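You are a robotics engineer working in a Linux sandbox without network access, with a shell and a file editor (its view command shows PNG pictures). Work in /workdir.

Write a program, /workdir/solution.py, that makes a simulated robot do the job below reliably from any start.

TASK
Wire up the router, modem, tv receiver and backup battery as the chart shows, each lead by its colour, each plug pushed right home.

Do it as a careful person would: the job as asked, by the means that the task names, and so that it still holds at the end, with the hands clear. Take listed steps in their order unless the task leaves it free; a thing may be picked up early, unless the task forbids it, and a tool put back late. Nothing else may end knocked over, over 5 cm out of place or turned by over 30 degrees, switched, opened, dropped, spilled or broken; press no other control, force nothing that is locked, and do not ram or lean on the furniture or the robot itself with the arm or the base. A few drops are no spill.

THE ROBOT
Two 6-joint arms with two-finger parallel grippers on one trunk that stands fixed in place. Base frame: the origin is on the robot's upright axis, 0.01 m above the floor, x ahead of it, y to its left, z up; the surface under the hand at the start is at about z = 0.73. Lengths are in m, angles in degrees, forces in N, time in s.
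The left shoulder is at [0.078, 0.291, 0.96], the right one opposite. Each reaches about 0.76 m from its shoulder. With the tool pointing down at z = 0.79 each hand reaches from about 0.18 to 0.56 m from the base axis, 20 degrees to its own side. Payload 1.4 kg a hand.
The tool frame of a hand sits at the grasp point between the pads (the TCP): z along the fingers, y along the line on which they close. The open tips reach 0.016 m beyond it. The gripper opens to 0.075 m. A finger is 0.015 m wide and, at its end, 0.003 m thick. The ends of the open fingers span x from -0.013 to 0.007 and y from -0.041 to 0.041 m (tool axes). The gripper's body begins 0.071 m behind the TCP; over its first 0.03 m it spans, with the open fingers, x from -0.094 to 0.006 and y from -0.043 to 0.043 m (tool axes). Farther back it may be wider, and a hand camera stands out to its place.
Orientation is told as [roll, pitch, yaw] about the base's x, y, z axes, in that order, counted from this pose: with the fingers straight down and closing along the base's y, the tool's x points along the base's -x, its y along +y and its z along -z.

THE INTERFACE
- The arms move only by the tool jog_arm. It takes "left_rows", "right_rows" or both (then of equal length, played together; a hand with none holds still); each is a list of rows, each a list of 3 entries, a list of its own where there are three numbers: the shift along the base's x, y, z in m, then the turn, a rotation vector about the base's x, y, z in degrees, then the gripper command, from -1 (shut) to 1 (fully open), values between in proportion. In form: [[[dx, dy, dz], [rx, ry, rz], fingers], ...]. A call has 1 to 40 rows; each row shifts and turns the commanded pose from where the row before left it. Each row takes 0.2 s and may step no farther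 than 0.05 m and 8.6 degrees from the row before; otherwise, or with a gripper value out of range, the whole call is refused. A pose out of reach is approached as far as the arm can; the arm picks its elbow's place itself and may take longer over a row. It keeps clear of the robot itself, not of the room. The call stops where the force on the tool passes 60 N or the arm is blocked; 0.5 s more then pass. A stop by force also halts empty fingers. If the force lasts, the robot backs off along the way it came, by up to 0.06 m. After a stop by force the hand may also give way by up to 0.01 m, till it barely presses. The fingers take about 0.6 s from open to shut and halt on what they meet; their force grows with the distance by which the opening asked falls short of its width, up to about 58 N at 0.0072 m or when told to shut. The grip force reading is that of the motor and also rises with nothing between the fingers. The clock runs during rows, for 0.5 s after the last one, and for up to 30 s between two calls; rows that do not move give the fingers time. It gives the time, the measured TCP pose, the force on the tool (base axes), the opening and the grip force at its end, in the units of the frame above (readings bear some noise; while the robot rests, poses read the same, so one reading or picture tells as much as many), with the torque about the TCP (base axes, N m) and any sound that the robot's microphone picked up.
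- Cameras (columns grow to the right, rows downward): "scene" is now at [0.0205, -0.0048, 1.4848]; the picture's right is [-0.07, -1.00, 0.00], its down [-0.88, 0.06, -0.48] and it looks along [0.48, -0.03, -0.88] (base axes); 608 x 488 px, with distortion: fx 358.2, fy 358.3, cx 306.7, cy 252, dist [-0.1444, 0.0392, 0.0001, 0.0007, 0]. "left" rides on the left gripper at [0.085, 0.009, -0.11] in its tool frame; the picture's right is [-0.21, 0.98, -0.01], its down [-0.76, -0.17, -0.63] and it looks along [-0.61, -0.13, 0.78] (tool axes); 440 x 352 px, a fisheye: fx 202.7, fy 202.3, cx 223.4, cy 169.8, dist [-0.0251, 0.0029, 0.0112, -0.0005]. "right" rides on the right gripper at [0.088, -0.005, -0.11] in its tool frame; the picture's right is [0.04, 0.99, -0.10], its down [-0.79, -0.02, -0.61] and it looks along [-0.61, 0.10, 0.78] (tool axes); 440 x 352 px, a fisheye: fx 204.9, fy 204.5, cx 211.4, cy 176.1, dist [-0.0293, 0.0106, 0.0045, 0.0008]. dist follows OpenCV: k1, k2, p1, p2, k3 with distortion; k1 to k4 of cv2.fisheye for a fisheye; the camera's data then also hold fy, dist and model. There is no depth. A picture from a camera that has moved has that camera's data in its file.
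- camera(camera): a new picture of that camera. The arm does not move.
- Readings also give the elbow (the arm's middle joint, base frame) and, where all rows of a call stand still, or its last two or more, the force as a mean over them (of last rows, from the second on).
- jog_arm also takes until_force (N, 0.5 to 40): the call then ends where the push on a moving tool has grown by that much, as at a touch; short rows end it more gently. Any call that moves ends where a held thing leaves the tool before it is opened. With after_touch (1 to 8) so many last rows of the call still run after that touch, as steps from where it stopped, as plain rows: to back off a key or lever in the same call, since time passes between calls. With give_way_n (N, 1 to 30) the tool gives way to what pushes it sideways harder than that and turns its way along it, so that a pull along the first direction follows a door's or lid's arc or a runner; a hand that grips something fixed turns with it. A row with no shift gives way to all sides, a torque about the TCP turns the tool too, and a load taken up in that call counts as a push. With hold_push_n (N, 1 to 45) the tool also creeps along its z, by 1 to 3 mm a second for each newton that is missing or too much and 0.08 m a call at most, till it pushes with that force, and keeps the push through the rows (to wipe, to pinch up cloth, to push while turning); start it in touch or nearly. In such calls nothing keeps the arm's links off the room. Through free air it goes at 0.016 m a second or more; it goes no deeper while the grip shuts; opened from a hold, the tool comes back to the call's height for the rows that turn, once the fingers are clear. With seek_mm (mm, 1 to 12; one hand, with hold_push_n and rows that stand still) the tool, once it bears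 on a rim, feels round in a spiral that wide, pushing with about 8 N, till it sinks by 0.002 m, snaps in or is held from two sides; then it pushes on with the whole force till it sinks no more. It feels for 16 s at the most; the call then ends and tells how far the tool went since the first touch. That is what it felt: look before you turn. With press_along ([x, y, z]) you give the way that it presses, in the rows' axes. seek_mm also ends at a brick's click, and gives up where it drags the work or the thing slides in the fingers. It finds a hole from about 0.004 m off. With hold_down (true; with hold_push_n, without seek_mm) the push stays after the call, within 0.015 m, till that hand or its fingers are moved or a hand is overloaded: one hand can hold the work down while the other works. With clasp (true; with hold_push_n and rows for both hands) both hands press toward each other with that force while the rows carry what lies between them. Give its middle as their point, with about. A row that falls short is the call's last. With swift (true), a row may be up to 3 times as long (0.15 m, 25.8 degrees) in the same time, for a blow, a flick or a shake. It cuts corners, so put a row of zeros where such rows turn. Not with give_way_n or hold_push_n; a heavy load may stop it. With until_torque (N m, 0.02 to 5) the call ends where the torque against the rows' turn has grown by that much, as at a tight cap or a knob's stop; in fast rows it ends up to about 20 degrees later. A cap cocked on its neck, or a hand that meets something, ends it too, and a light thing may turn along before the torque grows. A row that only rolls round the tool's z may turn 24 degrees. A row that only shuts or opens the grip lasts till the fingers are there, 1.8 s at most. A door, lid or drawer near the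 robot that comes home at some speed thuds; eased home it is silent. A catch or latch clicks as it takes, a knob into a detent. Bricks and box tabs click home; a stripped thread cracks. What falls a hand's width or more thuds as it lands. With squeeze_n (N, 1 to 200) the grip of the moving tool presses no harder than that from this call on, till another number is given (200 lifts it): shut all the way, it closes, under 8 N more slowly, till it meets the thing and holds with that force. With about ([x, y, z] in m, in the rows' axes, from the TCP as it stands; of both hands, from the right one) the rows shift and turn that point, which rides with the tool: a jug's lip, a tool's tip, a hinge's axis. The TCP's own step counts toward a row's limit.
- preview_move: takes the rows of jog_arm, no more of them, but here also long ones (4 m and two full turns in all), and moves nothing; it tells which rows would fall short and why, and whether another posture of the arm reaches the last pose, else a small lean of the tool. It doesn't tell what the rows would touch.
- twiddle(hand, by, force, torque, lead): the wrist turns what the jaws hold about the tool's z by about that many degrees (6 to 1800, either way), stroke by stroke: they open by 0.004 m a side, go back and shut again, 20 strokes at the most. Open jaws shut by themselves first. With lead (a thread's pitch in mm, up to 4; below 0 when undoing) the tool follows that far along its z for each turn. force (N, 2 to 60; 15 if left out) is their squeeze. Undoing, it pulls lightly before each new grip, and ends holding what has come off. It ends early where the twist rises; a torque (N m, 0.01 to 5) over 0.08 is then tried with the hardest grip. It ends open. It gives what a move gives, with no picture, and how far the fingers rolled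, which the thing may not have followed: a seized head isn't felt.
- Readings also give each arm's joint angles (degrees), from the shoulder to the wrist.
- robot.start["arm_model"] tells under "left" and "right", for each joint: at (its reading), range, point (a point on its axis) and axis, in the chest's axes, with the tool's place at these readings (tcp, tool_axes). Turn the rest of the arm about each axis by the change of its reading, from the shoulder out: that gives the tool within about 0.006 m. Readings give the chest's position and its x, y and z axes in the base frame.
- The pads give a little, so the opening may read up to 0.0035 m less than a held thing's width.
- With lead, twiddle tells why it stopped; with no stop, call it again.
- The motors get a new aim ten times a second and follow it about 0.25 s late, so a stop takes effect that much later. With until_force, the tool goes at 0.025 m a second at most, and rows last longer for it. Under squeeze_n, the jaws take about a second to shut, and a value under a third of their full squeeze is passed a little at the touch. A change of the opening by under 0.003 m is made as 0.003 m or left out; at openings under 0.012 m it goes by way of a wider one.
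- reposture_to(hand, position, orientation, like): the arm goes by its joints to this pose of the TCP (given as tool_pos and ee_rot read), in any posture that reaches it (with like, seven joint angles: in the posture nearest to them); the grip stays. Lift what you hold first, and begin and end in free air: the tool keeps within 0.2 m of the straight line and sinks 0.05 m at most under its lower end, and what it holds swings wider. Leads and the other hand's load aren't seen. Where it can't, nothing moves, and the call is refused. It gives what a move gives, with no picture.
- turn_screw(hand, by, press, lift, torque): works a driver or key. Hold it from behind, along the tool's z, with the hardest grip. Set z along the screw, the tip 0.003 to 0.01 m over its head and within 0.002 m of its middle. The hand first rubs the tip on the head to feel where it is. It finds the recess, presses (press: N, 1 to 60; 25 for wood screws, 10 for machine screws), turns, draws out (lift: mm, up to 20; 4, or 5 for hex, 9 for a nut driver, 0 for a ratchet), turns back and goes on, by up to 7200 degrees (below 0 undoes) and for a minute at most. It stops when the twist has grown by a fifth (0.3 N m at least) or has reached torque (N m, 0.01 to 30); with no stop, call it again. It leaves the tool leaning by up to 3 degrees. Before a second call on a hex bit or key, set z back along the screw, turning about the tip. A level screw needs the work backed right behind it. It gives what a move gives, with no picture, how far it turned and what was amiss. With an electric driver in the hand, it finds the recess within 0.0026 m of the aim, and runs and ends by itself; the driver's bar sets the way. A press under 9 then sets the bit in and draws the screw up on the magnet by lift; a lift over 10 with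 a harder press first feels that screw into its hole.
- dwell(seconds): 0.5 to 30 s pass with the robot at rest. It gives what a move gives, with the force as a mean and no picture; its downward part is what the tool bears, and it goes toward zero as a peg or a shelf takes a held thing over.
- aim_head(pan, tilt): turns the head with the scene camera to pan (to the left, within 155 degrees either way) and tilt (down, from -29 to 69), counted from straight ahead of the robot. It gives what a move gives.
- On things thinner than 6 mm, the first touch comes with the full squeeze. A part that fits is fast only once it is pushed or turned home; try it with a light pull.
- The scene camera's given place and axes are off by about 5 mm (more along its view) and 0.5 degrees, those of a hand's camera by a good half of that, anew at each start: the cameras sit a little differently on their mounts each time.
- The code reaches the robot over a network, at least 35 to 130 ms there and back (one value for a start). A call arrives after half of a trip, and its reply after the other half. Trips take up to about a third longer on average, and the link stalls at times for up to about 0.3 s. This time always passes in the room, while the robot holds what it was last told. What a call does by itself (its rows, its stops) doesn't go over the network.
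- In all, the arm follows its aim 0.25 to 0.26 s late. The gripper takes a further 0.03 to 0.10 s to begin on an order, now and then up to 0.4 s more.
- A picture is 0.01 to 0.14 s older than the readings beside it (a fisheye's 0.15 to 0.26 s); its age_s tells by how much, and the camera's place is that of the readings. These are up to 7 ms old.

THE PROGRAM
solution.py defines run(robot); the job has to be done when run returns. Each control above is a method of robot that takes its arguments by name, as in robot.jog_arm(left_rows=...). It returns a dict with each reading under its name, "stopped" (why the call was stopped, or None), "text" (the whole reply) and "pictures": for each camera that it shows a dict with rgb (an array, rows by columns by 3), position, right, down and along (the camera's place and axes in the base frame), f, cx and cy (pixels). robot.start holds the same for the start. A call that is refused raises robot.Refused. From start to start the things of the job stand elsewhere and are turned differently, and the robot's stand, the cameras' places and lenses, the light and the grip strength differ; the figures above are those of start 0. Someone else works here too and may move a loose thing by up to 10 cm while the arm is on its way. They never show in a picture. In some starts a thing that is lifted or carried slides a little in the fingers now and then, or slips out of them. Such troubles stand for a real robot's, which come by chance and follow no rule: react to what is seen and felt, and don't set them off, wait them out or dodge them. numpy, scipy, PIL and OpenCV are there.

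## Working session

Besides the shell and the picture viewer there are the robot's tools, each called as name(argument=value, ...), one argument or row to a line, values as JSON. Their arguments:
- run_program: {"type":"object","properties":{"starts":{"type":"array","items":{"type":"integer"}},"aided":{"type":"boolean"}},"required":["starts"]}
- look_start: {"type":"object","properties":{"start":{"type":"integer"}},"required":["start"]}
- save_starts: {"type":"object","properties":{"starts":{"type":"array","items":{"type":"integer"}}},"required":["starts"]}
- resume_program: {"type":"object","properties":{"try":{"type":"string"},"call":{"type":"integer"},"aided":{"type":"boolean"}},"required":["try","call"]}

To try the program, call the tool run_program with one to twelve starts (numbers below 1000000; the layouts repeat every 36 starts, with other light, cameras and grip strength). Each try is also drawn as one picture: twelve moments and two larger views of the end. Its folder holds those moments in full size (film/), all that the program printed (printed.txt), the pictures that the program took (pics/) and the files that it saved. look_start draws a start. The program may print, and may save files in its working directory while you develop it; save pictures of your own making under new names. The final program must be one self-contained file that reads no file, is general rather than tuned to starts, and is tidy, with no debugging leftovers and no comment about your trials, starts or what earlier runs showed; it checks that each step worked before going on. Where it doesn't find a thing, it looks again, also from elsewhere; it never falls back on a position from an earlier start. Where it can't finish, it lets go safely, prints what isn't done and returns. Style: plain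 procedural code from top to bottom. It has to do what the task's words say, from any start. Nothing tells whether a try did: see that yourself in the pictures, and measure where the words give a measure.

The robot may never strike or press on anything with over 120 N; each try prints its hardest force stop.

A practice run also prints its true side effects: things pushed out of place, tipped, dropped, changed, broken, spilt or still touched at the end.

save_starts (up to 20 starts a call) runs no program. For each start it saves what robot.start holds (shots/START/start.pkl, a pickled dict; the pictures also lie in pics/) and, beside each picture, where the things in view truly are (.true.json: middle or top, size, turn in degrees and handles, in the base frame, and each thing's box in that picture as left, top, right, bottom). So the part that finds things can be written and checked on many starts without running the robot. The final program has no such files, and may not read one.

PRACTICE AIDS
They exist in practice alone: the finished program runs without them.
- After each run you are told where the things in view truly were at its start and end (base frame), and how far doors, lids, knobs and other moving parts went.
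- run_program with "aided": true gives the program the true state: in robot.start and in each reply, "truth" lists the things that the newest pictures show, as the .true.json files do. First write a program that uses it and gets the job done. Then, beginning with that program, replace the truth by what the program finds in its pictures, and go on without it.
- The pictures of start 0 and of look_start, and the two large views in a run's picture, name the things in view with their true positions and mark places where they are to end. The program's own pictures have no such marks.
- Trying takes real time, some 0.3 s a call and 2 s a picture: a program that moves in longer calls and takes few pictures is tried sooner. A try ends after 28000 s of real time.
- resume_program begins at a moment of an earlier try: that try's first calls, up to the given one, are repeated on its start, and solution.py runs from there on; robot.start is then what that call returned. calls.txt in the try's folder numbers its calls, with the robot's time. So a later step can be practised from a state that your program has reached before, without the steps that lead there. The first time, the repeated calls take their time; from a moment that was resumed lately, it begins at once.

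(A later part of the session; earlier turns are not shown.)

```bash
cd /workdir/dev; ls; wc -l src/*; cat src/10_head.py src/30_arm.py
```

```text
a.py
base0.py
base1.py
build.py
d1.py
d2.py
d3.py
d4.py
d5.py
d6.py
d7.py
d8.py
ed.py
f1.py
f2.py
geo.py
h1.py
h2.py
h3.py
heads.py
held_016.pkl
hv.py
ins.py
k1.py
k2.py
k3.py
k4.py
k5.py
kin.py
kin0.py
last.sh
lib.py
m1.py
m2.py
m3.py
marks0.py
mont.py
mounts016.pkl
old_40_plugs.py
ov.py
show.sh
src
src016
t1.py
t2.py
tv.py
wrap.py
x1.py
x2.py
x3.py
x4.py
x5.py
xc.py
xh.py
xr.py
  132 src/10_head.py
  175 src/20_row.py
  362 src/30_arm.py
  266 src/40_plugs.py
   47 src/45_chart.py
  239 src/50_handling.py
  154 src/60_insert.py
  113 src/70_main.py
 1488 total
"""Wires up the router corner: five leads, ten plugs, four boxes that stand screwed down in a row.

Places are told in the row's frame: its origin lies on the table below the middle of the boxes'
fronts, x points into the boxes, y to the left and z up. Poses are 4 x 4 matrices.
"""
import time
from itertools import product
from types import SimpleNamespace

import cv2
import numpy as np
from PIL import Image, ImageDraw, ImageFont
from scipy.optimize import least_squares
from scipy.spatial.transform import Rotation

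MM = 0.001
DEG = np.pi / 180
SIDE = {"left": 1, "right": -1}


# ---------------------------------------------------------------- geometry

def rot_x(a):
    return np.array([[1, 0, 0], [0, np.cos(a), -np.sin(a)], [0, np.sin(a), np.cos(a)]])


def rot_y(a):
    return np.array([[np.cos(a), 0, np.sin(a)], [0, 1, 0], [-np.sin(a), 0, np.cos(a)]])


def rot_z(a):
    return np.array([[np.cos(a), -np.sin(a), 0], [np.sin(a), np.cos(a), 0], [0, 0, 1]])


def make_pose(place, axes=np.eye(3)):
    pose = np.eye(4)
    pose[:3, :3], pose[:3, 3] = axes, place
    return pose


def inverse(pose):
    return make_pose(-pose[:3, :3].T @ pose[:3, 3], pose[:3, :3].T)


def carry(pose, points):
    return np.asarray(points) @ pose[:3, :3].T + pose[:3, 3]


def shifted(pose, shift):
    return make_pose(pose[:3, 3] + shift, pose[:3, :3])


def nudged(pose, step):
    """The pose shifted by step[:3] and turned in place by the rotation vector step[3:6]."""
    return make_pose(pose[:3, 3] + step[:3], cv2.Rodrigues(np.array(step[3:6], float))[0] @ pose[:3, :3])


def step_between(start, goal):
    """The step that nudges one pose into another."""
    turn = Rotation.from_matrix(goal[:3, :3] @ start[:3, :3].T).as_rotvec()
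    return np.r_[goal[:3, 3] - start[:3, 3], turn]


def unit(vectors):
    return vectors / (np.linalg.norm(vectors, axis=-1, keepdims=True) + 1e-12)


def direction(heading):
    return np.stack([np.cos(heading), np.sin(heading), np.zeros_like(heading)], -1)


def wrapped(angle):
    return (angle + np.pi) % (2 * np.pi) - np.pi


# ---------------------------------------------------------------- cameras

def project(picture, camera, points):
    """The pixels at which a camera at that pose sees the points."""
    x, y, z = np.moveaxis((np.asarray(points) - camera[:3, 3]) @ camera[:3, :3], -1, 0)
    k = picture["dist"]
    if picture["model"] == "fisheye":
        radius = np.hypot(x, y) + 1e-12
        angle = np.minimum(np.arctan2(radius, z), 1.5)
        gain = angle * np.polyval([k[3], k[2], k[1], k[0], 1], angle ** 2) / radius
        u, v = x * gain, y * gain
    else:
        x, y = x / z, y / z
        r2 = x * x + y * y
        gain = np.polyval([k[4], k[1], k[0], 1], r2)
        u = x * gain + 2 * k[2] * x * y + k[3] * (r2 + 2 * x * x)
        v = y * gain + 2 * k[3] * x * y + k[2] * (r2 + 2 * y * y)
    return np.stack([picture["f"] * u + picture["cx"], picture["fy"] * v + picture["cy"]], -1)


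def rays_of(picture, pixels):
    """Unit rays, in the camera's axes, through the pixels."""
    flat = (np.asarray(pixels, float) - [picture["cx"], picture["cy"]]) / [picture["f"], picture["fy"]]
    k = np.array(picture["dist"], float)
    if picture["model"] == "fisheye":
        radius = angle = np.linalg.norm(flat, axis=-1, keepdims=True) + 1e-12
        for _ in range(8):
            angle = radius / np.polyval([k[3], k[2], k[1], k[0], 1], angle ** 2)
        return np.concatenate([flat / radius * np.sin(angle), np.cos(angle)], -1)
    flat = cv2.undistortPointsIter(flat.reshape(-1, 1, 2), np.eye(3), k, None, None, (3, 20, 1e-9)).reshape(flat.shape)
    return unit(np.concatenate([flat, np.ones_like(flat[..., :1])], -1))


def told_camera(picture):
    """The camera's pose in the base frame as the picture's data tell it."""
    axes = np.column_stack([picture["right"], picture["down"], picture["along"]])
    return make_pose(picture["position"], Rotation.from_matrix(axes).as_matrix())


def grey_of(picture):
    return picture["rgb"].astype(np.float32) @ np.float32([0.3, 0.59, 0.11])


def sample(image, pixels):
    """The image's values at a two-dimensional array of pixels."""
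    pixels = np.float32(pixels)
    return cv2.remap(image, pixels[..., 0], pixels[..., 1], cv2.INTER_LINEAR, borderMode=cv2.BORDER_REPLICATE)


def paint_hull(mask, pixels, value=1):
    cv2.fillConvexPoly(mask, cv2.convexHull(np.int32(np.round(np.clip(pixels, -4000, 4000) * 16))), value, shift=4)


def corners(xs, ys, zs):
    return np.array([[x, y, z] for x in xs for y in ys for z in zs], float)


# ---------------------------------------------------------------- the arms

# Joint angles count from the posture with the upper arm upright, the forearm ahead and the tool down.
FINGERS_DOWN = np.diag([-1.0, 1, -1])
LINKS = np.array([[20, 0, 0], [0, 0, 264], [245, 0, 60], [0, 0, -74], [0, 0, 0], [-44, 0, -166.3]]) * MM
JOINT_TURNS = (rot_z, rot_y, rot_y, rot_y, rot_x, rot_z)
JOINT_RANGE = np.array([[-148, 148], [-88, 118], [-64, 85], [-155, -2], [-88, 88], [-118, 118]]) * DEG
STIFFNESS = np.array([80, 80, 80, 10, 10, 10])
FRICTION = np.array([0.35, 0.6, 0.65, 0.6, 0.65, 0.35]) * DEG
UNREAD_GIVE = 0.047
TRAVEL_HEIGHT = 0.085

# The fingers are wedges. Their outline in the tool's frame, in mm: by z, the thickness and the front edge's x.
FINGER_BACK, FINGER_END = 6, 16
FINGER_Z = [-63, -47.3, -32, -16.2, -0.6, 12.8, 16]
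FINGER_THICKNESS = [29.1, 22.9, 16.4, 9.9, 6, 3.9, 3.4]
FINGER_FRONT = [-79, -55.5, -42.7, -33, -22.6, -10.2, -5]

# What the readings may be off by: the row's place and yaw, then for each arm its joints' zeros and their sag.
ERROR_SIZES = np.r_[[8 * MM] * 3, 0.7 * DEG, np.tile(np.array([1, 1.5, 1.5, 2.5, 2.5, 3, 1, 1, 1]) * DEG, 2)]
ERRORS_OF = {"left": slice(4, 13), "right": slice(13, 22)}


def shoulder_of(hand):
    return np.array([0.06, 0.3 * SIDE[hand], 0.96])


def tool_at(hand, joints):
    """The tool's pose in the base frame at these joint angles."""
    place, axes = shoulder_of(hand), np.eye(3)
    for turn, angle, link in zip(JOINT_TURNS, joints, LINKS):
        axes = axes @ turn(angle)
        place = place + axes @ link
    return make_pose(place, axes @ FINGERS_DOWN)


def joints_for(hand, tool):
    """The joint angles for a tool pose in the base frame; out of reach, the elbow is straight."""
    axes = tool[:3, :3] @ FINGERS_DOWN
    wrist = tool[:3, 3] - axes @ LINKS[5] - shoulder_of(hand)
    swing = np.arctan2(wrist[1], wrist[0])
    m = rot_z(-swing) @ axes
    pitch, lean, roll = np.arctan2(m[0, 2], m[2, 2]), -np.arcsin(m[1, 2]), np.arctan2(m[1, 0], m[1, 1])
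    out, _, up = rot_z(-swing) @ wrist - LINKS[0] - rot_y(pitch) @ LINKS[3]
    upper, fore = LINKS[1, 2], np.linalg.norm(LINKS[2])
    bend = np.arccos(np.clip((out ** 2 + up ** 2 - upper ** 2 - fore ** 2) / (2 * upper * fore), -1, 1))
    lift = np.arctan2(out, up) - np.arctan2(fore * np.sin(bend), upper + fore * np.cos(bend))
    elbow = bend - np.arctan2(LINKS[2, 0], LINKS[2, 2])
    return np.array([swing, lift, elbow, pitch - lift - elbow, lean, roll])


def joint_errors(errors, hand, joints):
    """How far the joints truly are from their readings: zeros, and sag by the weight that each bears."""
    zeros, sag = np.split(errors[ERRORS_OF[hand]], [6])
    upper, fore, tool = np.cumsum(joints[1:4])
    loads = np.array([0.6 * np.sin(upper) + 0.4 * np.cos(fore), np.cos(fore) - 0.3 * np.sin(tool), -np.sin(tool)])
    return zeros + np.r_[0, sag * loads, 0, 0]


def row_pose(job, errors):
    return nudged(job.row, np.r_[errors[:3], 0, 0, errors[3]])


def true_pose(job, hand, reading, errors=None):
    """Where in the row's frame the tool truly is when it reads like this."""
    errors = job.errors if errors is None else errors
    joints = joints_for(hand, reading)
    return inverse(row_pose(job, errors)) @ tool_at(hand, joints + joint_errors(errors, hand, joints))


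def joints_to_read(job, hand, tool):
    """The joint readings at which the tool truly has this pose in the row's frame."""
    joints = joints_for(hand, row_pose(job, job.errors) @ tool)
    return joints - joint_errors(job.errors, hand, joints)


def leeway(job, hand, tool):
    """How far the joint nearest to its end is from it, with the tool at this pose."""
    joints = joints_to_read(job, hand, tool)
    return np.minimum(joints - JOINT_RANGE[:, 0], JOINT_RANGE[:, 1] - joints).min()


def learn(job, misfit, noise):
    """Improves the known errors by one measurement; misfit(errors) is nought where they explain it."""
    errors = job.errors
    for _ in range(2):
        miss = misfit(errors)
        slopes = np.transpose([(misfit(errors + step) - miss) / 1e-5 for step in 1e-5 * np.eye(len(errors))])
        gain = job.doubt @ slopes.T @ np.linalg.inv(slopes @ job.doubt @ slopes.T + noise)
        errors = job.errors - gain @ (miss + slopes @ (job.errors - errors))
    job.errors, job.doubt = errors, job.doubt - gain @ slopes @ job.doubt


def read_pose(job, hand):
    axes = Rotation.from_euler("xyz", job.state[hand + "_ee_rot"], degrees=True).as_matrix()
    return make_pose(job.state[hand + "_tool_pos"], axes @ FINGERS_DOWN)


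def tool_now(job, hand):
    """The tool's true pose; under load the links give a little more than the motors read."""
    return true_pose(job, hand, tool_at(hand, joints_now(job, hand) - UNREAD_GIVE * lag_of(job, hand)))


def joints_now(job, hand):
    return joints_for(hand, read_pose(job, hand))


def lag_of(job, hand):
    """How far each joint trails its aim."""
    return joints_for(hand, job.aim[hand]) - joints_now(job, hand)


def tips_in_tool(tilt):
    """The fingertips' frame: between their lowest corners, level when the fingers lean ahead by the tilt."""
    return make_pose(np.array([FINGER_BACK, 0, FINGER_END]) * MM, FINGERS_DOWN @ rot_y(tilt))


def tool_for(place, yaw, tilt):
    """The tool pose with the fingertips at a place, leaning by the tilt toward the heading yaw."""
    return make_pose(place, rot_z(yaw)) @ inverse(tips_in_tool(tilt))


def finger_corners(opening, side, margin=0.0):
    """Points in the tool's frame whose hull holds one finger, grown by a margin in mm."""
    return np.vstack([corners((front, FINGER_BACK), side * (opening / 2 / MM + np.array([-margin, thick + margin])), [z + margin])
                      for z, thick, front in zip(FINGER_Z, FINGER_THICKNESS, FINGER_FRONT)]) * MM


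# ---------------------------------------------------------------- moving

def fell_short(reply):
    return any("out of reach" in key for key in reply)


def send(job, hand, steps, **options):
    """Plays steps (shift and rotation vector, base axes) on one hand; tells whether all were made."""
    fingers = float(np.clip(job.opening[hand] / 0.0375 - 1, -1, 1))
    for first in range(0, len(steps), 40):
        part = steps[first:first + 40]
        rows = [[step[:3].tolist(), (step[3:] / DEG).tolist(), fingers] for step in part]
        job.state = job.robot.jog_arm(**{hand + "_rows": rows}, **options)
        job.sounds += str(job.state.get("heard", ""))
        if job.state.get("heard"): note("    heard", job.state["heard"])  # DEV
        if job.state["stopped"] or fell_short(job.state):
            note("    STOPPED", hand, job.state["stopped"], {k: v for k, v in job.state.items() if "reach" in k})  # DEV
            job.aim[hand] = read_pose(job, hand)
            return False
        for step in part:
            job.aim[hand] = nudged(job.aim[hand], step)
    return True


def steps_through(aims, stride):
    steps = []
    for start, goal in zip(aims, aims[1:]):
        step = step_between(start, goal)
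        count = max(1, int(np.ceil(max(np.linalg.norm(step[:3]) / stride, np.linalg.norm(step[3:]) / (8 * DEG)))))
        steps += [step / count] * count
    return steps


def aim_at(job, hand, *postures, stride=0.035, rest=0):
    """Takes the arm's aim through these joint angles, each kept within its range."""
    aims = [tool_at(hand, np.clip(joints, *(JOINT_RANGE + [1 * DEG, -1 * DEG]).T)) for joints in postures]
    return send(job, hand, steps_through([job.aim[hand]] + aims, stride) + [np.zeros(6)] * rest)


def move(job, hand, *poses, stride=0.035):
    """Takes the tool through true poses in the row's frame."""
    return aim_at(job, hand, *(joints_to_read(job, hand, pose) for pose in poses), stride=stride)


def ease(job, hand, goal, lead=0.0, stride=0.005):
    """Takes the tool to a near pose, leading each joint by what its friction holds it back; tells the joints' ways."""
    joints = joints_to_read(job, hand, goal)
    ways = np.tanh((joints - joints_now(job, hand)) / (0.35 * FRICTION))
    aim_at(job, hand, joints + job.bias[hand] + ways * job.friction[hand] + lead, stride=stride)
    return ways


def settle(job, hand, goal, within, tries=2):
    """Eases the tool through free air till it is near enough to a pose, and learns how its joints lag."""
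    for _ in range(tries):
        miss = step_between(tool_now(job, hand), goal)
        if np.linalg.norm(miss[:3]) < within and np.linalg.norm(miss[3:]) < 1.2 * DEG:
            return
        ways = ease(job, hand, goal)
        unforeseen = np.clip(lag_of(job, hand) - job.bias[hand] - ways * job.friction[hand], -FRICTION, FRICTION) * abs(ways)
        job.bias[hand] = np.clip(job.bias[hand] + 0.3 * unforeseen, -3 * FRICTION, 3 * FRICTION)
        job.friction[hand] = np.clip(job.friction[hand] + 0.12 * unforeseen * ways, 0.3 * FRICTION, 2.5 * FRICTION)


def lead_for(job, hand, joints, force, point):
    """How far the aim must lead each soft joint for a point of the tool to press with a force, and not tip."""
    tool, force = tool_at(hand, joints), job.row[:3, :3] @ force
    slopes = [(carry(tool_at(hand, joints + step), point) - carry(tool, point)) / 1e-5 for step in 1e-5 * np.eye(6)]
    return slopes @ force / STIFFNESS


def stance_of(tool):
    """The fingertips' place, the heading and the tilt of a tool pose."""
    heading = np.arctan2(-tool[0, 1], tool[1, 1])
    ahead, _, up = rot_z(-heading) @ tool[:3, 2]
    return carry(tool, tips_in_tool(0)[:3, 3]), heading, np.arctan2(ahead, -up)


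def bearing(job, hand, place):
    """The heading from an arm's shoulder to a place."""
    x, y, _ = place - carry(inverse(job.row), shoulder_of(hand))
    return np.arctan2(y, x)


def path_between(job, hand, origin, goal, by):
    """Poses that take the fingertips by way of some places to a goal, turning the way that the wrist can."""
    (start, heading, tilt), (end, last_heading, last_tilt) = stance_of(origin), stance_of(goal)
    twist, last_twist = wrapped(heading - bearing(job, hand, start)), wrapped(last_heading - bearing(job, hand, end))
    stops = np.array([start, *by, end])
    lengths = np.r_[0, np.cumsum(np.linalg.norm(np.diff(stops, axis=0), axis=1) + 1e-6)]
    count = int(max(lengths[-1] / 0.04, abs(last_twist - twist) / (22 * DEG))) + 2
    shoulder, poses = carry(inverse(job.row), shoulder_of(hand)), []
    nearest = min(0.33, *np.linalg.norm((stops - shoulder)[[0, -1], :2], axis=1))
    for share in np.linspace(0, 1, count)[1:-1]:
        place = np.array([np.interp(share * lengths[-1], lengths, axis) for axis in stops.T])
        out, above = (place - shoulder) * [1, 1, 0], max(0, place[2] - max(start[2], end[2]))
        place += unit(out) * max(0, nearest + 0.4 * above - np.linalg.norm(out))
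        axes = rot_z(bearing(job, hand, place)) @ rot_y(-3.7 * above) @ rot_z(twist + share * (last_twist - twist))
        poses.append(make_pose(place, axes) @ inverse(tips_in_tool(tilt + share * (last_tilt - tilt))))
    return poses + [goal]


def raised(tool, height=TRAVEL_HEIGHT):
    """The pose, lifted as far as is needed to have the fingertips at this height."""
    return shifted(tool, [0, 0, max(0, height - stance_of(tool)[0][2])])


def travel(job, hand, *goals, by=()):
    """Lifts the hand clear of the boxes, takes it over and lowers it through the goals; the other hand makes room."""
    park(job, "left" if hand == "right" else "right")
    start = tool_now(job, hand)
    step = step_between(start, goals[0])
    if np.linalg.norm(step[:2]) < 0.015 and np.linalg.norm(step[3:]) < 12 * DEG:
        return move(job, hand, *goals)
    return move(job, hand, raised(start), *path_between(job, hand, raised(start), raised(goals[0]), by), *goals)


def set_fingers(job, hand, opening, rows=1, **options):
    job.opening[hand] = opening
    send(job, hand, [np.zeros(6)] * rows, **options)


def look(job, camera):
    """A picture, taken once the arms have come to rest."""
    time.sleep(0.35)
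    return job.robot.camera(camera=camera)["pictures"][camera]


# ---------------------------------------------------------------- placing the hands by their cameras

def clear_of_hand(job, hand, picture, margin=2.0):
    """Which pixels of a hand's picture show neither the hand nor the dark outside the lens."""
    mask = np.zeros(picture["rgb"].shape[:2], np.uint8)
    cv2.circle(mask, (round(picture["cx"]), round(picture["cy"])), 212, 1, -1)
    for side in (1, -1):
        outline = project(picture, job.mount[hand], finger_corners(job.state[hand + "_grip_width"], side, margin))
        for first in range(0, len(outline) - 4, 4):
            paint_hull(mask, outline[first:first + 8], 0)
    body = corners((-94, 8), np.linspace(-1, 1, 7) * (35 + 500 * job.state[hand + "_grip_width"]), (-58, -200)) * MM
    paint_hull(mask, project(picture, job.mount[hand], body), 0)
    return mask > 0


def finger_edges(opening):
    """Points on the fingers' outline as their camera sees it, with points just along and just outside it."""
    def outline(z, out):
        half = opening / 2 / MM
        outer = np.c_[z * 0 + FINGER_BACK - 1.5, half + np.interp(z, FINGER_Z, FINGER_THICKNESS) + out, z]
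        inner = np.c_[np.interp(z, FINGER_Z, FINGER_FRONT), z * 0 + half + 1.1 - out, z][5:]
        end = [[FINGER_BACK - 1.7, half + 2.25 + z[-1] - 13, FINGER_END + out]] * 4
        one = np.vstack([outer, inner, end]) * MM
        return np.vstack([one, one * [1, -1, 1]])
    z = np.linspace(-46, 13, 20)
    return outline(z, 0), outline(z + 0.1, 0), outline(z, 0.1)


def find_mount(picture, grey, told, opening):
    """Where a hand's camera truly sits on the tool, by the outline of the dark fingers."""
    points, along, outside = finger_edges(opening)
    pixels = project(picture, told, points)
    normals = unit(project(picture, told, along) - pixels)[:, ::-1] * [1, -1]
    normals *= np.sign(((project(picture, told, outside) - pixels) * normals).sum(1))[:, None]

    def rise(at):
        return sample(grey, at + normals) - sample(grey, at - normals)

    shifts = corners(range(-18, 19), range(-18, 19), [0])[:, None, :2]
    pixels = pixels + shifts[np.clip(rise(pixels + shifts), -10, 25).sum(1).argmax()]
    slack, step = np.repeat([3 * MM, 0.4 * DEG], 3), np.zeros(6)
    for reach in (5, 3, 2):
        tried = pixels + np.arange(-reach, reach + 0.01, 0.125)[:, None, None] * normals
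        rises = rise(tried)
        weights = np.maximum(rises - 0.7 * rises.max(0), 1e-9)[..., None]
        edges, clear = (tried * weights).sum(0) / weights.sum(0), rises.max(0) > 12

        def misfit(x):
            across = ((project(picture, nudged(told, x * slack), points) - edges) * normals).sum(1)
            return np.r_[across * clear / 0.3, x]

        step = least_squares(misfit, step, loss="soft_l1", f_scale=1.5).x
        pixels = project(picture, nudged(told, step * slack), points)
    return nudged(told, step * slack)


def place_hand(job, hand, picture, reading=None, reaches=(7, 3, 2)):
    """The tool's true pose by the boxes in its camera's picture, or None; the arm's errors are learnt from it."""
    reading = read_pose(job, hand) if reading is None else reading
    guess = true_pose(job, hand, reading) @ job.mount[hand]
    fit = place_camera(picture, guess, job.size, reaches, clear_of_hand(job, hand, picture),
                       slack=reaches[0] * MM, size_slack=job.size_doubt)
    if fit is None:
        return None
    if fit.marks >= 8:
        share = job.size_doubt ** 2 / (job.size_doubt ** 2 + 0.001 ** 2)
        job.size += share * (fit.size - job.size)
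        job.size_doubt = np.sqrt(job.size_doubt ** 2 + share * (fit.spread[6, 6] - job.size_doubt ** 2))
    noise = 4 * fit.spread[:6, :6] + np.diag(np.repeat([1.5 * MM, 0.4 * DEG], 3) ** 2)
    learn(job, lambda errors: step_between(fit.camera, true_pose(job, hand, reading, errors) @ job.mount[hand]), noise)
    return fit.camera @ inverse(job.mount[hand])


def calibrate(job, hand):
    """Shows a hand's camera the boxes from several sides, to learn its mount and the arm's errors."""
    side, shots = SIDE[hand], []
    job.opening[hand] = 0.06
    for x, y, z, yaw, tilt in ((-0.14, 0.26, 0.13, -45, 5), (-0.09, 0.2, 0.1, 0, 30), (-0.03, 0.16, 0.13, -10, 55),
                               (-0.06, 0.04, 0.1, -20, 35), (-0.1, 0.08, 0.11, 45, 25), (-0.1, 0.16, 0.16, 10, 0)):
        pose = tool_for([x, y * side, z], yaw * side * DEG, tilt * DEG)
        if leeway(job, hand, pose) > 3 * DEG:
            move(job, hand, pose)
            shots.append((look(job, hand), read_pose(job, hand)))
    brightest = np.sort([grey_of(picture) for picture, _ in shots], axis=0)[-3:].mean(0)
    job.mount[hand] = find_mount(shots[0][0], brightest, job.mount[hand], job.state[hand + "_grip_width"])
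    return sum(place_hand(job, hand, *shot, reaches=(30, 8, 3, 2)) is not None for shot in shots)


def park(job, hand):
    """Takes a hand up and out to its side, out of the head camera's view of the table."""
    goal = np.array([68 * SIDE[hand], 2, 20, -42, 0, 0]) * DEG
    start = joints_for(hand, shifted(job.aim[hand], [0, 0, max(0, 0.85 - job.aim[hand][2, 3])]))
    if abs(start - goal).max() > 4 * DEG:
        aim_at(job, hand, *np.linspace(start, goal, 5), stride=0.048)


def begin(robot):
    """What the program knows, as it stands at the start."""
    job = SimpleNamespace(robot=robot, state=robot.start, opening={hand: 0.06 for hand in SIDE},
                          errors=np.zeros(len(ERROR_SIZES)), doubt=np.diag(ERROR_SIZES ** 2), size_doubt=0.006, sounds="", reach={})
    job.aim = {hand: read_pose(job, hand) for hand in SIDE}
    job.bias, job.friction = dict.fromkeys(SIDE, np.zeros(6)), dict.fromkeys(SIDE, 0.8 * FRICTION)
    job.mount = {hand: inverse(job.aim[hand]) @ told_camera(robot.start["pictures"][hand]) for hand in SIDE}
    return job
```

```bash
cd /workdir/dev; cat src/50_handling.py
```

```text
# ---------------------------------------------------------------- taking plugs up and laying them down

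# A plug is pushed in with the fingers leaning toward its nose, their tips on the rear of its body.
TILT, GRIP_BEHIND = 33 * DEG, 11 * MM

# Points on the fingers, the gripper's body and its camera, in the tool's frame; and the robot's own shelf.
FINGERS = np.vstack([finger_corners(0.027, side) for side in (1, -1)])
HAND = np.vstack([FINGERS, (FINGERS[4:] + FINGERS[:-4]) / 2, corners((-94, -60, -27, 6), (-45, -15, 15, 45), (-71, -130)) * MM,
                  corners((65, 108), (-22, 22), (-98, -135)) * MM])
SHELF = np.array([[-0.3, -0.46, 0.86], [0.16, 0.46, 0.92]])

# Where, and turned which ways, a hand may lay a plug down in front of the boxes.
LAY_PLACES = corners(np.arange(-0.17, -0.07, 0.023), np.arange(-0.45, 0.46, 0.025), [0])
LAY_STEP = 10 * DEG
LAY_HEADINGS = np.arange(-18, 19) * LAY_STEP


def room_at(job, tool, sockets):
    """How far the hand keeps off the boxes, the chart, the shelf and the plugs in some sockets."""
    def gap(points, blocks):
        low, high = np.transpose(blocks, (1, 0, 2))[:, :, None]
        return np.linalg.norm(points - np.clip(points, low, high), axis=-1).min()

    points = carry(tool, HAND)
    return min(gap(points, box_blocks(job) + plug_blocks(sockets) + [job.chart]), gap(carry(job.row, points), [SHELF]))


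def can_stand(job, hand, tool, sockets, spare=3 * DEG):
    """Whether the hand can come down to this pose and go up again."""
    return leeway(job, hand, tool) > spare and leeway(job, hand, raised(tool)) > spare / 3 and room_at(job, tool, sockets) > 5 * MM


def reach_of(job, hand, tilt):
    """For each place and heading to lay down at, whether the hand can stand there with this tilt."""
    if (hand, tilt) not in job.reach:
        job.reach[hand, tilt] = np.array([[near and can_stand(job, hand, tool_for(place, heading, tilt), job.sockets)
                                           for heading, near in zip(LAY_HEADINGS, abs(LAY_HEADINGS - bearing(job, hand, place)) < 135 * DEG)]
                                          for place in LAY_PLACES])
    return job.reach[hand, tilt]


def times_near(places, earlier, reach):
    """How many earlier places lie within reach of each of these."""
    return (np.linalg.norm((np.asarray(places)[..., None, :] - np.reshape(earlier, (-1, 3)))[..., :2], axis=-1) < reach).sum(-1)


def plan_laying(job, end, grip):
    """The cost, and the hand's place and heading, of the best way to lay down an end that is taken with this grip."""
    scene, socket, headings = job.scene, end.socket, LAY_HEADINGS - grip.turned
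    own = (scene.maps[end.colour] > 0.1) & (times_near(scene.grid[::4, ::4], end.path[:40:3], 0.02) > 0).repeat(4, 0).repeat(4, 1)[
        :len(scene.grid), :scene.grid.shape[1]]
    free = cv2.distanceTransform(np.uint8(((scene.clutter < 0.3) | own) & scene.bare), cv2.DIST_L2, 3) * scene.cell
    along = grip.back + np.array([[-0.025], [0], [0.02]])
    room = value_at(scene, free, LAY_PLACES[:, None, None] + direction(headings)[:, None] * along).min(-1)
    cost = 6 * np.clip(1 - room / 0.04, 0, 1) ** 2 + 50 * ~reach_of(job, grip.hand, grip.tilt)

    drawn = LAY_PLACES - end.path[:round((grip.back + 0.12) / TRACE_STEP)][-1]
    bend = np.arctan2(drawn[:, 1], drawn[:, 0])[:, None] - headings
    ready = np.pad(np.any([reach_of(job, hand, TILT) for hand in socket.hands], axis=0), ((0, 0), (1, 1)))
    for share, stray in product((0.1, 0.35, 0.6), (-15 * DEG, 15 * DEG)):
        sprung = np.clip(np.round((headings + share * bend + stray - LAY_HEADINGS[0]) / LAY_STEP), -1, len(LAY_HEADINGS))
        cost += 0.7 * ~np.take_along_axis(ready, np.int32(sprung) + 1, axis=1)
    cost += 0.5 * abs(bend) + 0.3 * abs(headings)

    by_place = 3 * np.linalg.norm(LAY_PLACES - socket.place, axis=1) + 8 * abs(LAY_PLACES[:, 0] + 0.115) + 4 * (ready.sum(1) < 12)
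    by_place += 1.5 * times_near(LAY_PLACES, [end.place] + job.tried[end.colour], 0.035)
    if end.other.seated:
        slack = max(np.linalg.norm(end.place - end.other.place), np.linalg.norm(socket.place - end.other.place) + 0.13) - grip.back
        by_place += 60 * np.maximum(np.linalg.norm(LAY_PLACES - end.other.place, axis=1) - slack, 0)
    cost += by_place[:, None]
    i, j = np.unravel_index(cost.argmin(), cost.shape)
    return cost[i, j], LAY_PLACES[i], LAY_HEADINGS[j]


def grip_on(job, hand, spot, reverse, tilt, behind, back=0.0, final=False):
    """A grip on a plug, or on its lead so far back from it, with the hand heading its way or the reverse."""
    twist = spot.heading - bearing(job, hand, spot.place)
    return SimpleNamespace(hand=hand, spot=spot, turned=wrapped(twist + reverse * np.pi) - twist, tilt=tilt, behind=behind,
                           back=back, final=final)


def grip_pose(grip, height):
    """The tool's pose for a grip, with the fingertips at this height."""
    heading = grip.spot.heading + grip.turned
    return tool_for(grip.spot.place * [1, 1, 0] + rot_z(heading) @ [-grip.behind, 0, height], heading, grip.tilt)


def final_grip(job, end):
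    """The grip to push a plug in with, if a hand can take it so and it lies free enough."""
    tried = job.tried[end.colour]
    if end.kind and crowding(end, -22, 20) < 0.06 + 0.03 * len(tried) and times_near(end.place, tried, 8 * MM) < 2:
        for hand in end.socket.hands:
            grip = grip_on(job, hand, end, False, TILT, GRIP_BEHIND * job.size, final=True)
            if (abs(grip.turned) < 1 or len(tried) > 1) and can_stand(job, hand, grip_pose(grip, 0), filled(job)):
                return grip
    return None


def carrying_grips(job, end):
    """The best grip, for each hand and each way round, that can move an end on the table."""
    spots = [(end, along, 0.0) for along in (0, 7, -7) if end.kind]
    for k in range(6, min(len(end.path) - 2, 34), 2):
        lead = SimpleNamespace(colour=end.colour, kind="lead", view=job.scene, place=end.path[k], heading=end.ways[k - 1:k + 3].mean() - np.pi)
        spots.append((lead, 0, k * TRACE_STEP))
    options = []
    for spot, along, back in spots:
        cost = 10 * crowding(spot, along - 9, along + 9) + abs(along) / 10 + (back > 0) + 25 * back
        cost += 1.5 * times_near(spot.place, job.tried[end.colour], 12 * MM)
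        options += [(cost + abs(tilt - 15) / 40, spot, along, back, tilt) for tilt in (15, 33, 0, -18) if on_table(spot.place, 8 * MM)]
    grips = []
    for hand, reverse in product(SIDE, (False, True)):
        for cost, spot, along, back, tilt in sorted(options, key=lambda option: option[0]):
            grip = grip_on(job, hand, spot, reverse, tilt * DEG, (4 + (along if reverse else -along)) * MM, back)
            if can_stand(job, hand, grip_pose(grip, 0), filled(job)):
                grip.cost = cost
                grips.append(grip)
                break
    return grips


def choose_grip(job, end, before=None):
    """The grip to push a plug in with or, failing that, the best one to move it with."""
    def cost(grip):
        change = before is not None and (grip.hand != before.hand or abs(grip.turned - before.turned) > 1)
        return grip.cost + plan_laying(job, end, grip)[0] + change

    return final_grip(job, end) or min(carrying_grips(job, end), default=None, key=cost)


def set_kind(job, end, kind):
    """Notes what kind of plug an end has, and with that which socket is its own."""
    end.kind = kind
    if end.socket.kind != kind:
        end.socket = next(socket for socket in job.sockets if (socket.colour, socket.kind) == (end.colour, kind))


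def look_closer(job, end, grip):
    """Takes the open hand over the spot of a grip and finds that anew with its camera; tells whether it is there."""
    spot = grip.spot
    job.opening[grip.hand] = (PLUGS.get(spot.kind, [7])[0] + 11) * MM
    travel(job, grip.hand, grip_pose(grip, 28 * MM))
    view = hand_view(job, grip.hand, spot.place)
    seen = search_any_plug(job, view, spot.colour, spot.place, 14 * MM, spot.heading) if spot is end else search_lead(view, spot)
    dev_view(job, seen)  # DEV
    if seen.score < 0.42:
        return False
    spot.view, spot.place, spot.heading = view, seen.place, seen.heading
    if spot is end:
        set_kind(job, end, seen.kind)
    return True


def approach(job, end):
    """Brings a hand over an end; gives the grip that suits what its camera shows, or None."""
    grip = choose_grip(job, end)
    for _ in range(3):
        note("  grip", grip and (grip.hand, "FINAL" if grip.final else (round(grip.turned), round(grip.tilt / DEG), grip.back, round(grip.cost, 1))))  # DEV
        if grip is None:
            return None
        over = grip_pose(grip, 0)
        if not look_closer(job, end, grip):
            job.tried[end.colour].append(grip.spot.place)
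            return None
        better = choose_grip(job, end, grip) if grip.spot is end else grip
        if better and better.hand == grip.hand and better.spot is grip.spot:
            if np.linalg.norm(step_between(over, grip_pose(better, 0))[3:]) < 25 * DEG:
                return better
        grip = better
    return None


def touch_down(job, grip):
    """Lowers the open fingers round a plug or lead till they rest on something; tells at what height."""
    slide = direction(grip.spot.heading + grip.turned) * 3 * MM * np.sin(grip.tilt)
    settle(job, grip.hand, shifted(grip_pose(grip, 14 * MM), -slide), 2 * MM)
    for depth in (-5 * MM, -11 * MM, -17 * MM):
        ease(job, grip.hand, shifted(grip_pose(grip, depth), -slide))
        floor = stance_of(tool_now(job, grip.hand))[0][2]
        if floor > depth + 3 * MM:
            break
    return floor


def held_width(job, hand):
    """The width of what the fingers hold, in mm at size 1."""
    return (job.state[hand + "_grip_width"] / MM + 0.9) / job.size


def let_go(job, hand):
    set_fingers(job, hand, job.state[hand + "_grip_width"] + 0.016)
    move(job, hand, raised(tool_now(job, hand)))


def take(job, grip):
    """Shuts the fingers on a plug or lead, notes how it sits in them and lifts it; tells whether it came along."""
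    hand, spot = grip.hand, grip.spot
    place, sight = spot.place, spot.place - spot.view.eye
    for _ in range(3):
        floor = touch_down(job, grip)
        spot.place = place + sight / sight[2] * np.clip(floor, -6 * MM, 3 * MM)
        miss = step_between(tool_now(job, hand), grip_pose(grip, floor))[:3] @ rot_z(spot.heading)
        note("    down: floor", round(floor / MM, 1), "miss", miss / MM, dev_plug(job, hand))  # DEV
        if abs(miss[0]) < (3 if grip.final else 7) * MM and abs(miss[1]) < 4 * MM:
            break
    if floor < 9 * MM:
        set_fingers(job, hand, 0, 2)
        tool = tool_now(job, hand)
        tips, heading, tilt = stance_of(tool)
        grip.held = tips_in_tool(tilt) @ make_pose([(spot.place - tips) @ direction(heading), 0, 0])
        note("    shut: width", round(held_width(job, hand), 1), "ahead", round((spot.place - tips) @ direction(heading) / MM, 1), "z", round(tips[2] / MM, 1), dev_plug(job, hand))  # DEV
        move(job, hand, shifted(tool, [0, 0, 25 * MM]), stride=0.013)
        if 2.2 < held_width(job, hand) < 21 and tool_now(job, hand)[2, 3] > tool[2, 3] + 8 * MM:
            return True
    let_go(job, hand)
    return False


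def round_the_front(job, hand, goal):
    """Places by which a lead is drawn round the front of the boxes, not over them."""
    start, end = stance_of(tool_now(job, hand))[0], stance_of(goal)[0]
    stops = [[-0.09, start[1], TRAVEL_HEIGHT]] * bool(start[0] > -0.05) + [[-0.09, end[1], TRAVEL_HEIGHT]] * bool(end[0] > -0.07)
    return stops if abs(start[1] - end[1]) > 0.03 else []


def lay_down(job, end, grip):
    """Lays a held end on a free part of the table. A loose lead is lifted high to turn it round as a whole."""
    cost, place, heading = plan_laying(job, end, grip)
    note("  lay at", place[:2] / MM, "from", round(end.heading / DEG), "to", round((heading - grip.turned) / DEG), "cost", round(cost, 1))  # DEV
    goal = make_pose(place, rot_z(heading)) @ inverse(grip.held)
    by = round_the_front(job, grip.hand, goal)
    if not end.other.seated and abs(heading - grip.turned - grip.spot.heading) > 60 * DEG:
        height = 0.15 + 0.5 * np.ptp([socket.place[1] for socket in job.sockets if socket.colour == end.colour])
        middle = end.path.mean(0)
        by = [[min(middle[0], 0), middle[1], height], [place[0], (middle[1] + 2 * place[1]) / 3, 0.8 * height]]
    travel(job, grip.hand, *(shifted(goal, [0, 0, z * MM]) for z in (20, 8, 2, -2)), by=by)
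    note("    laid", dev_plug(job, grip.hand))  # DEV
    let_go(job, grip.hand)
```

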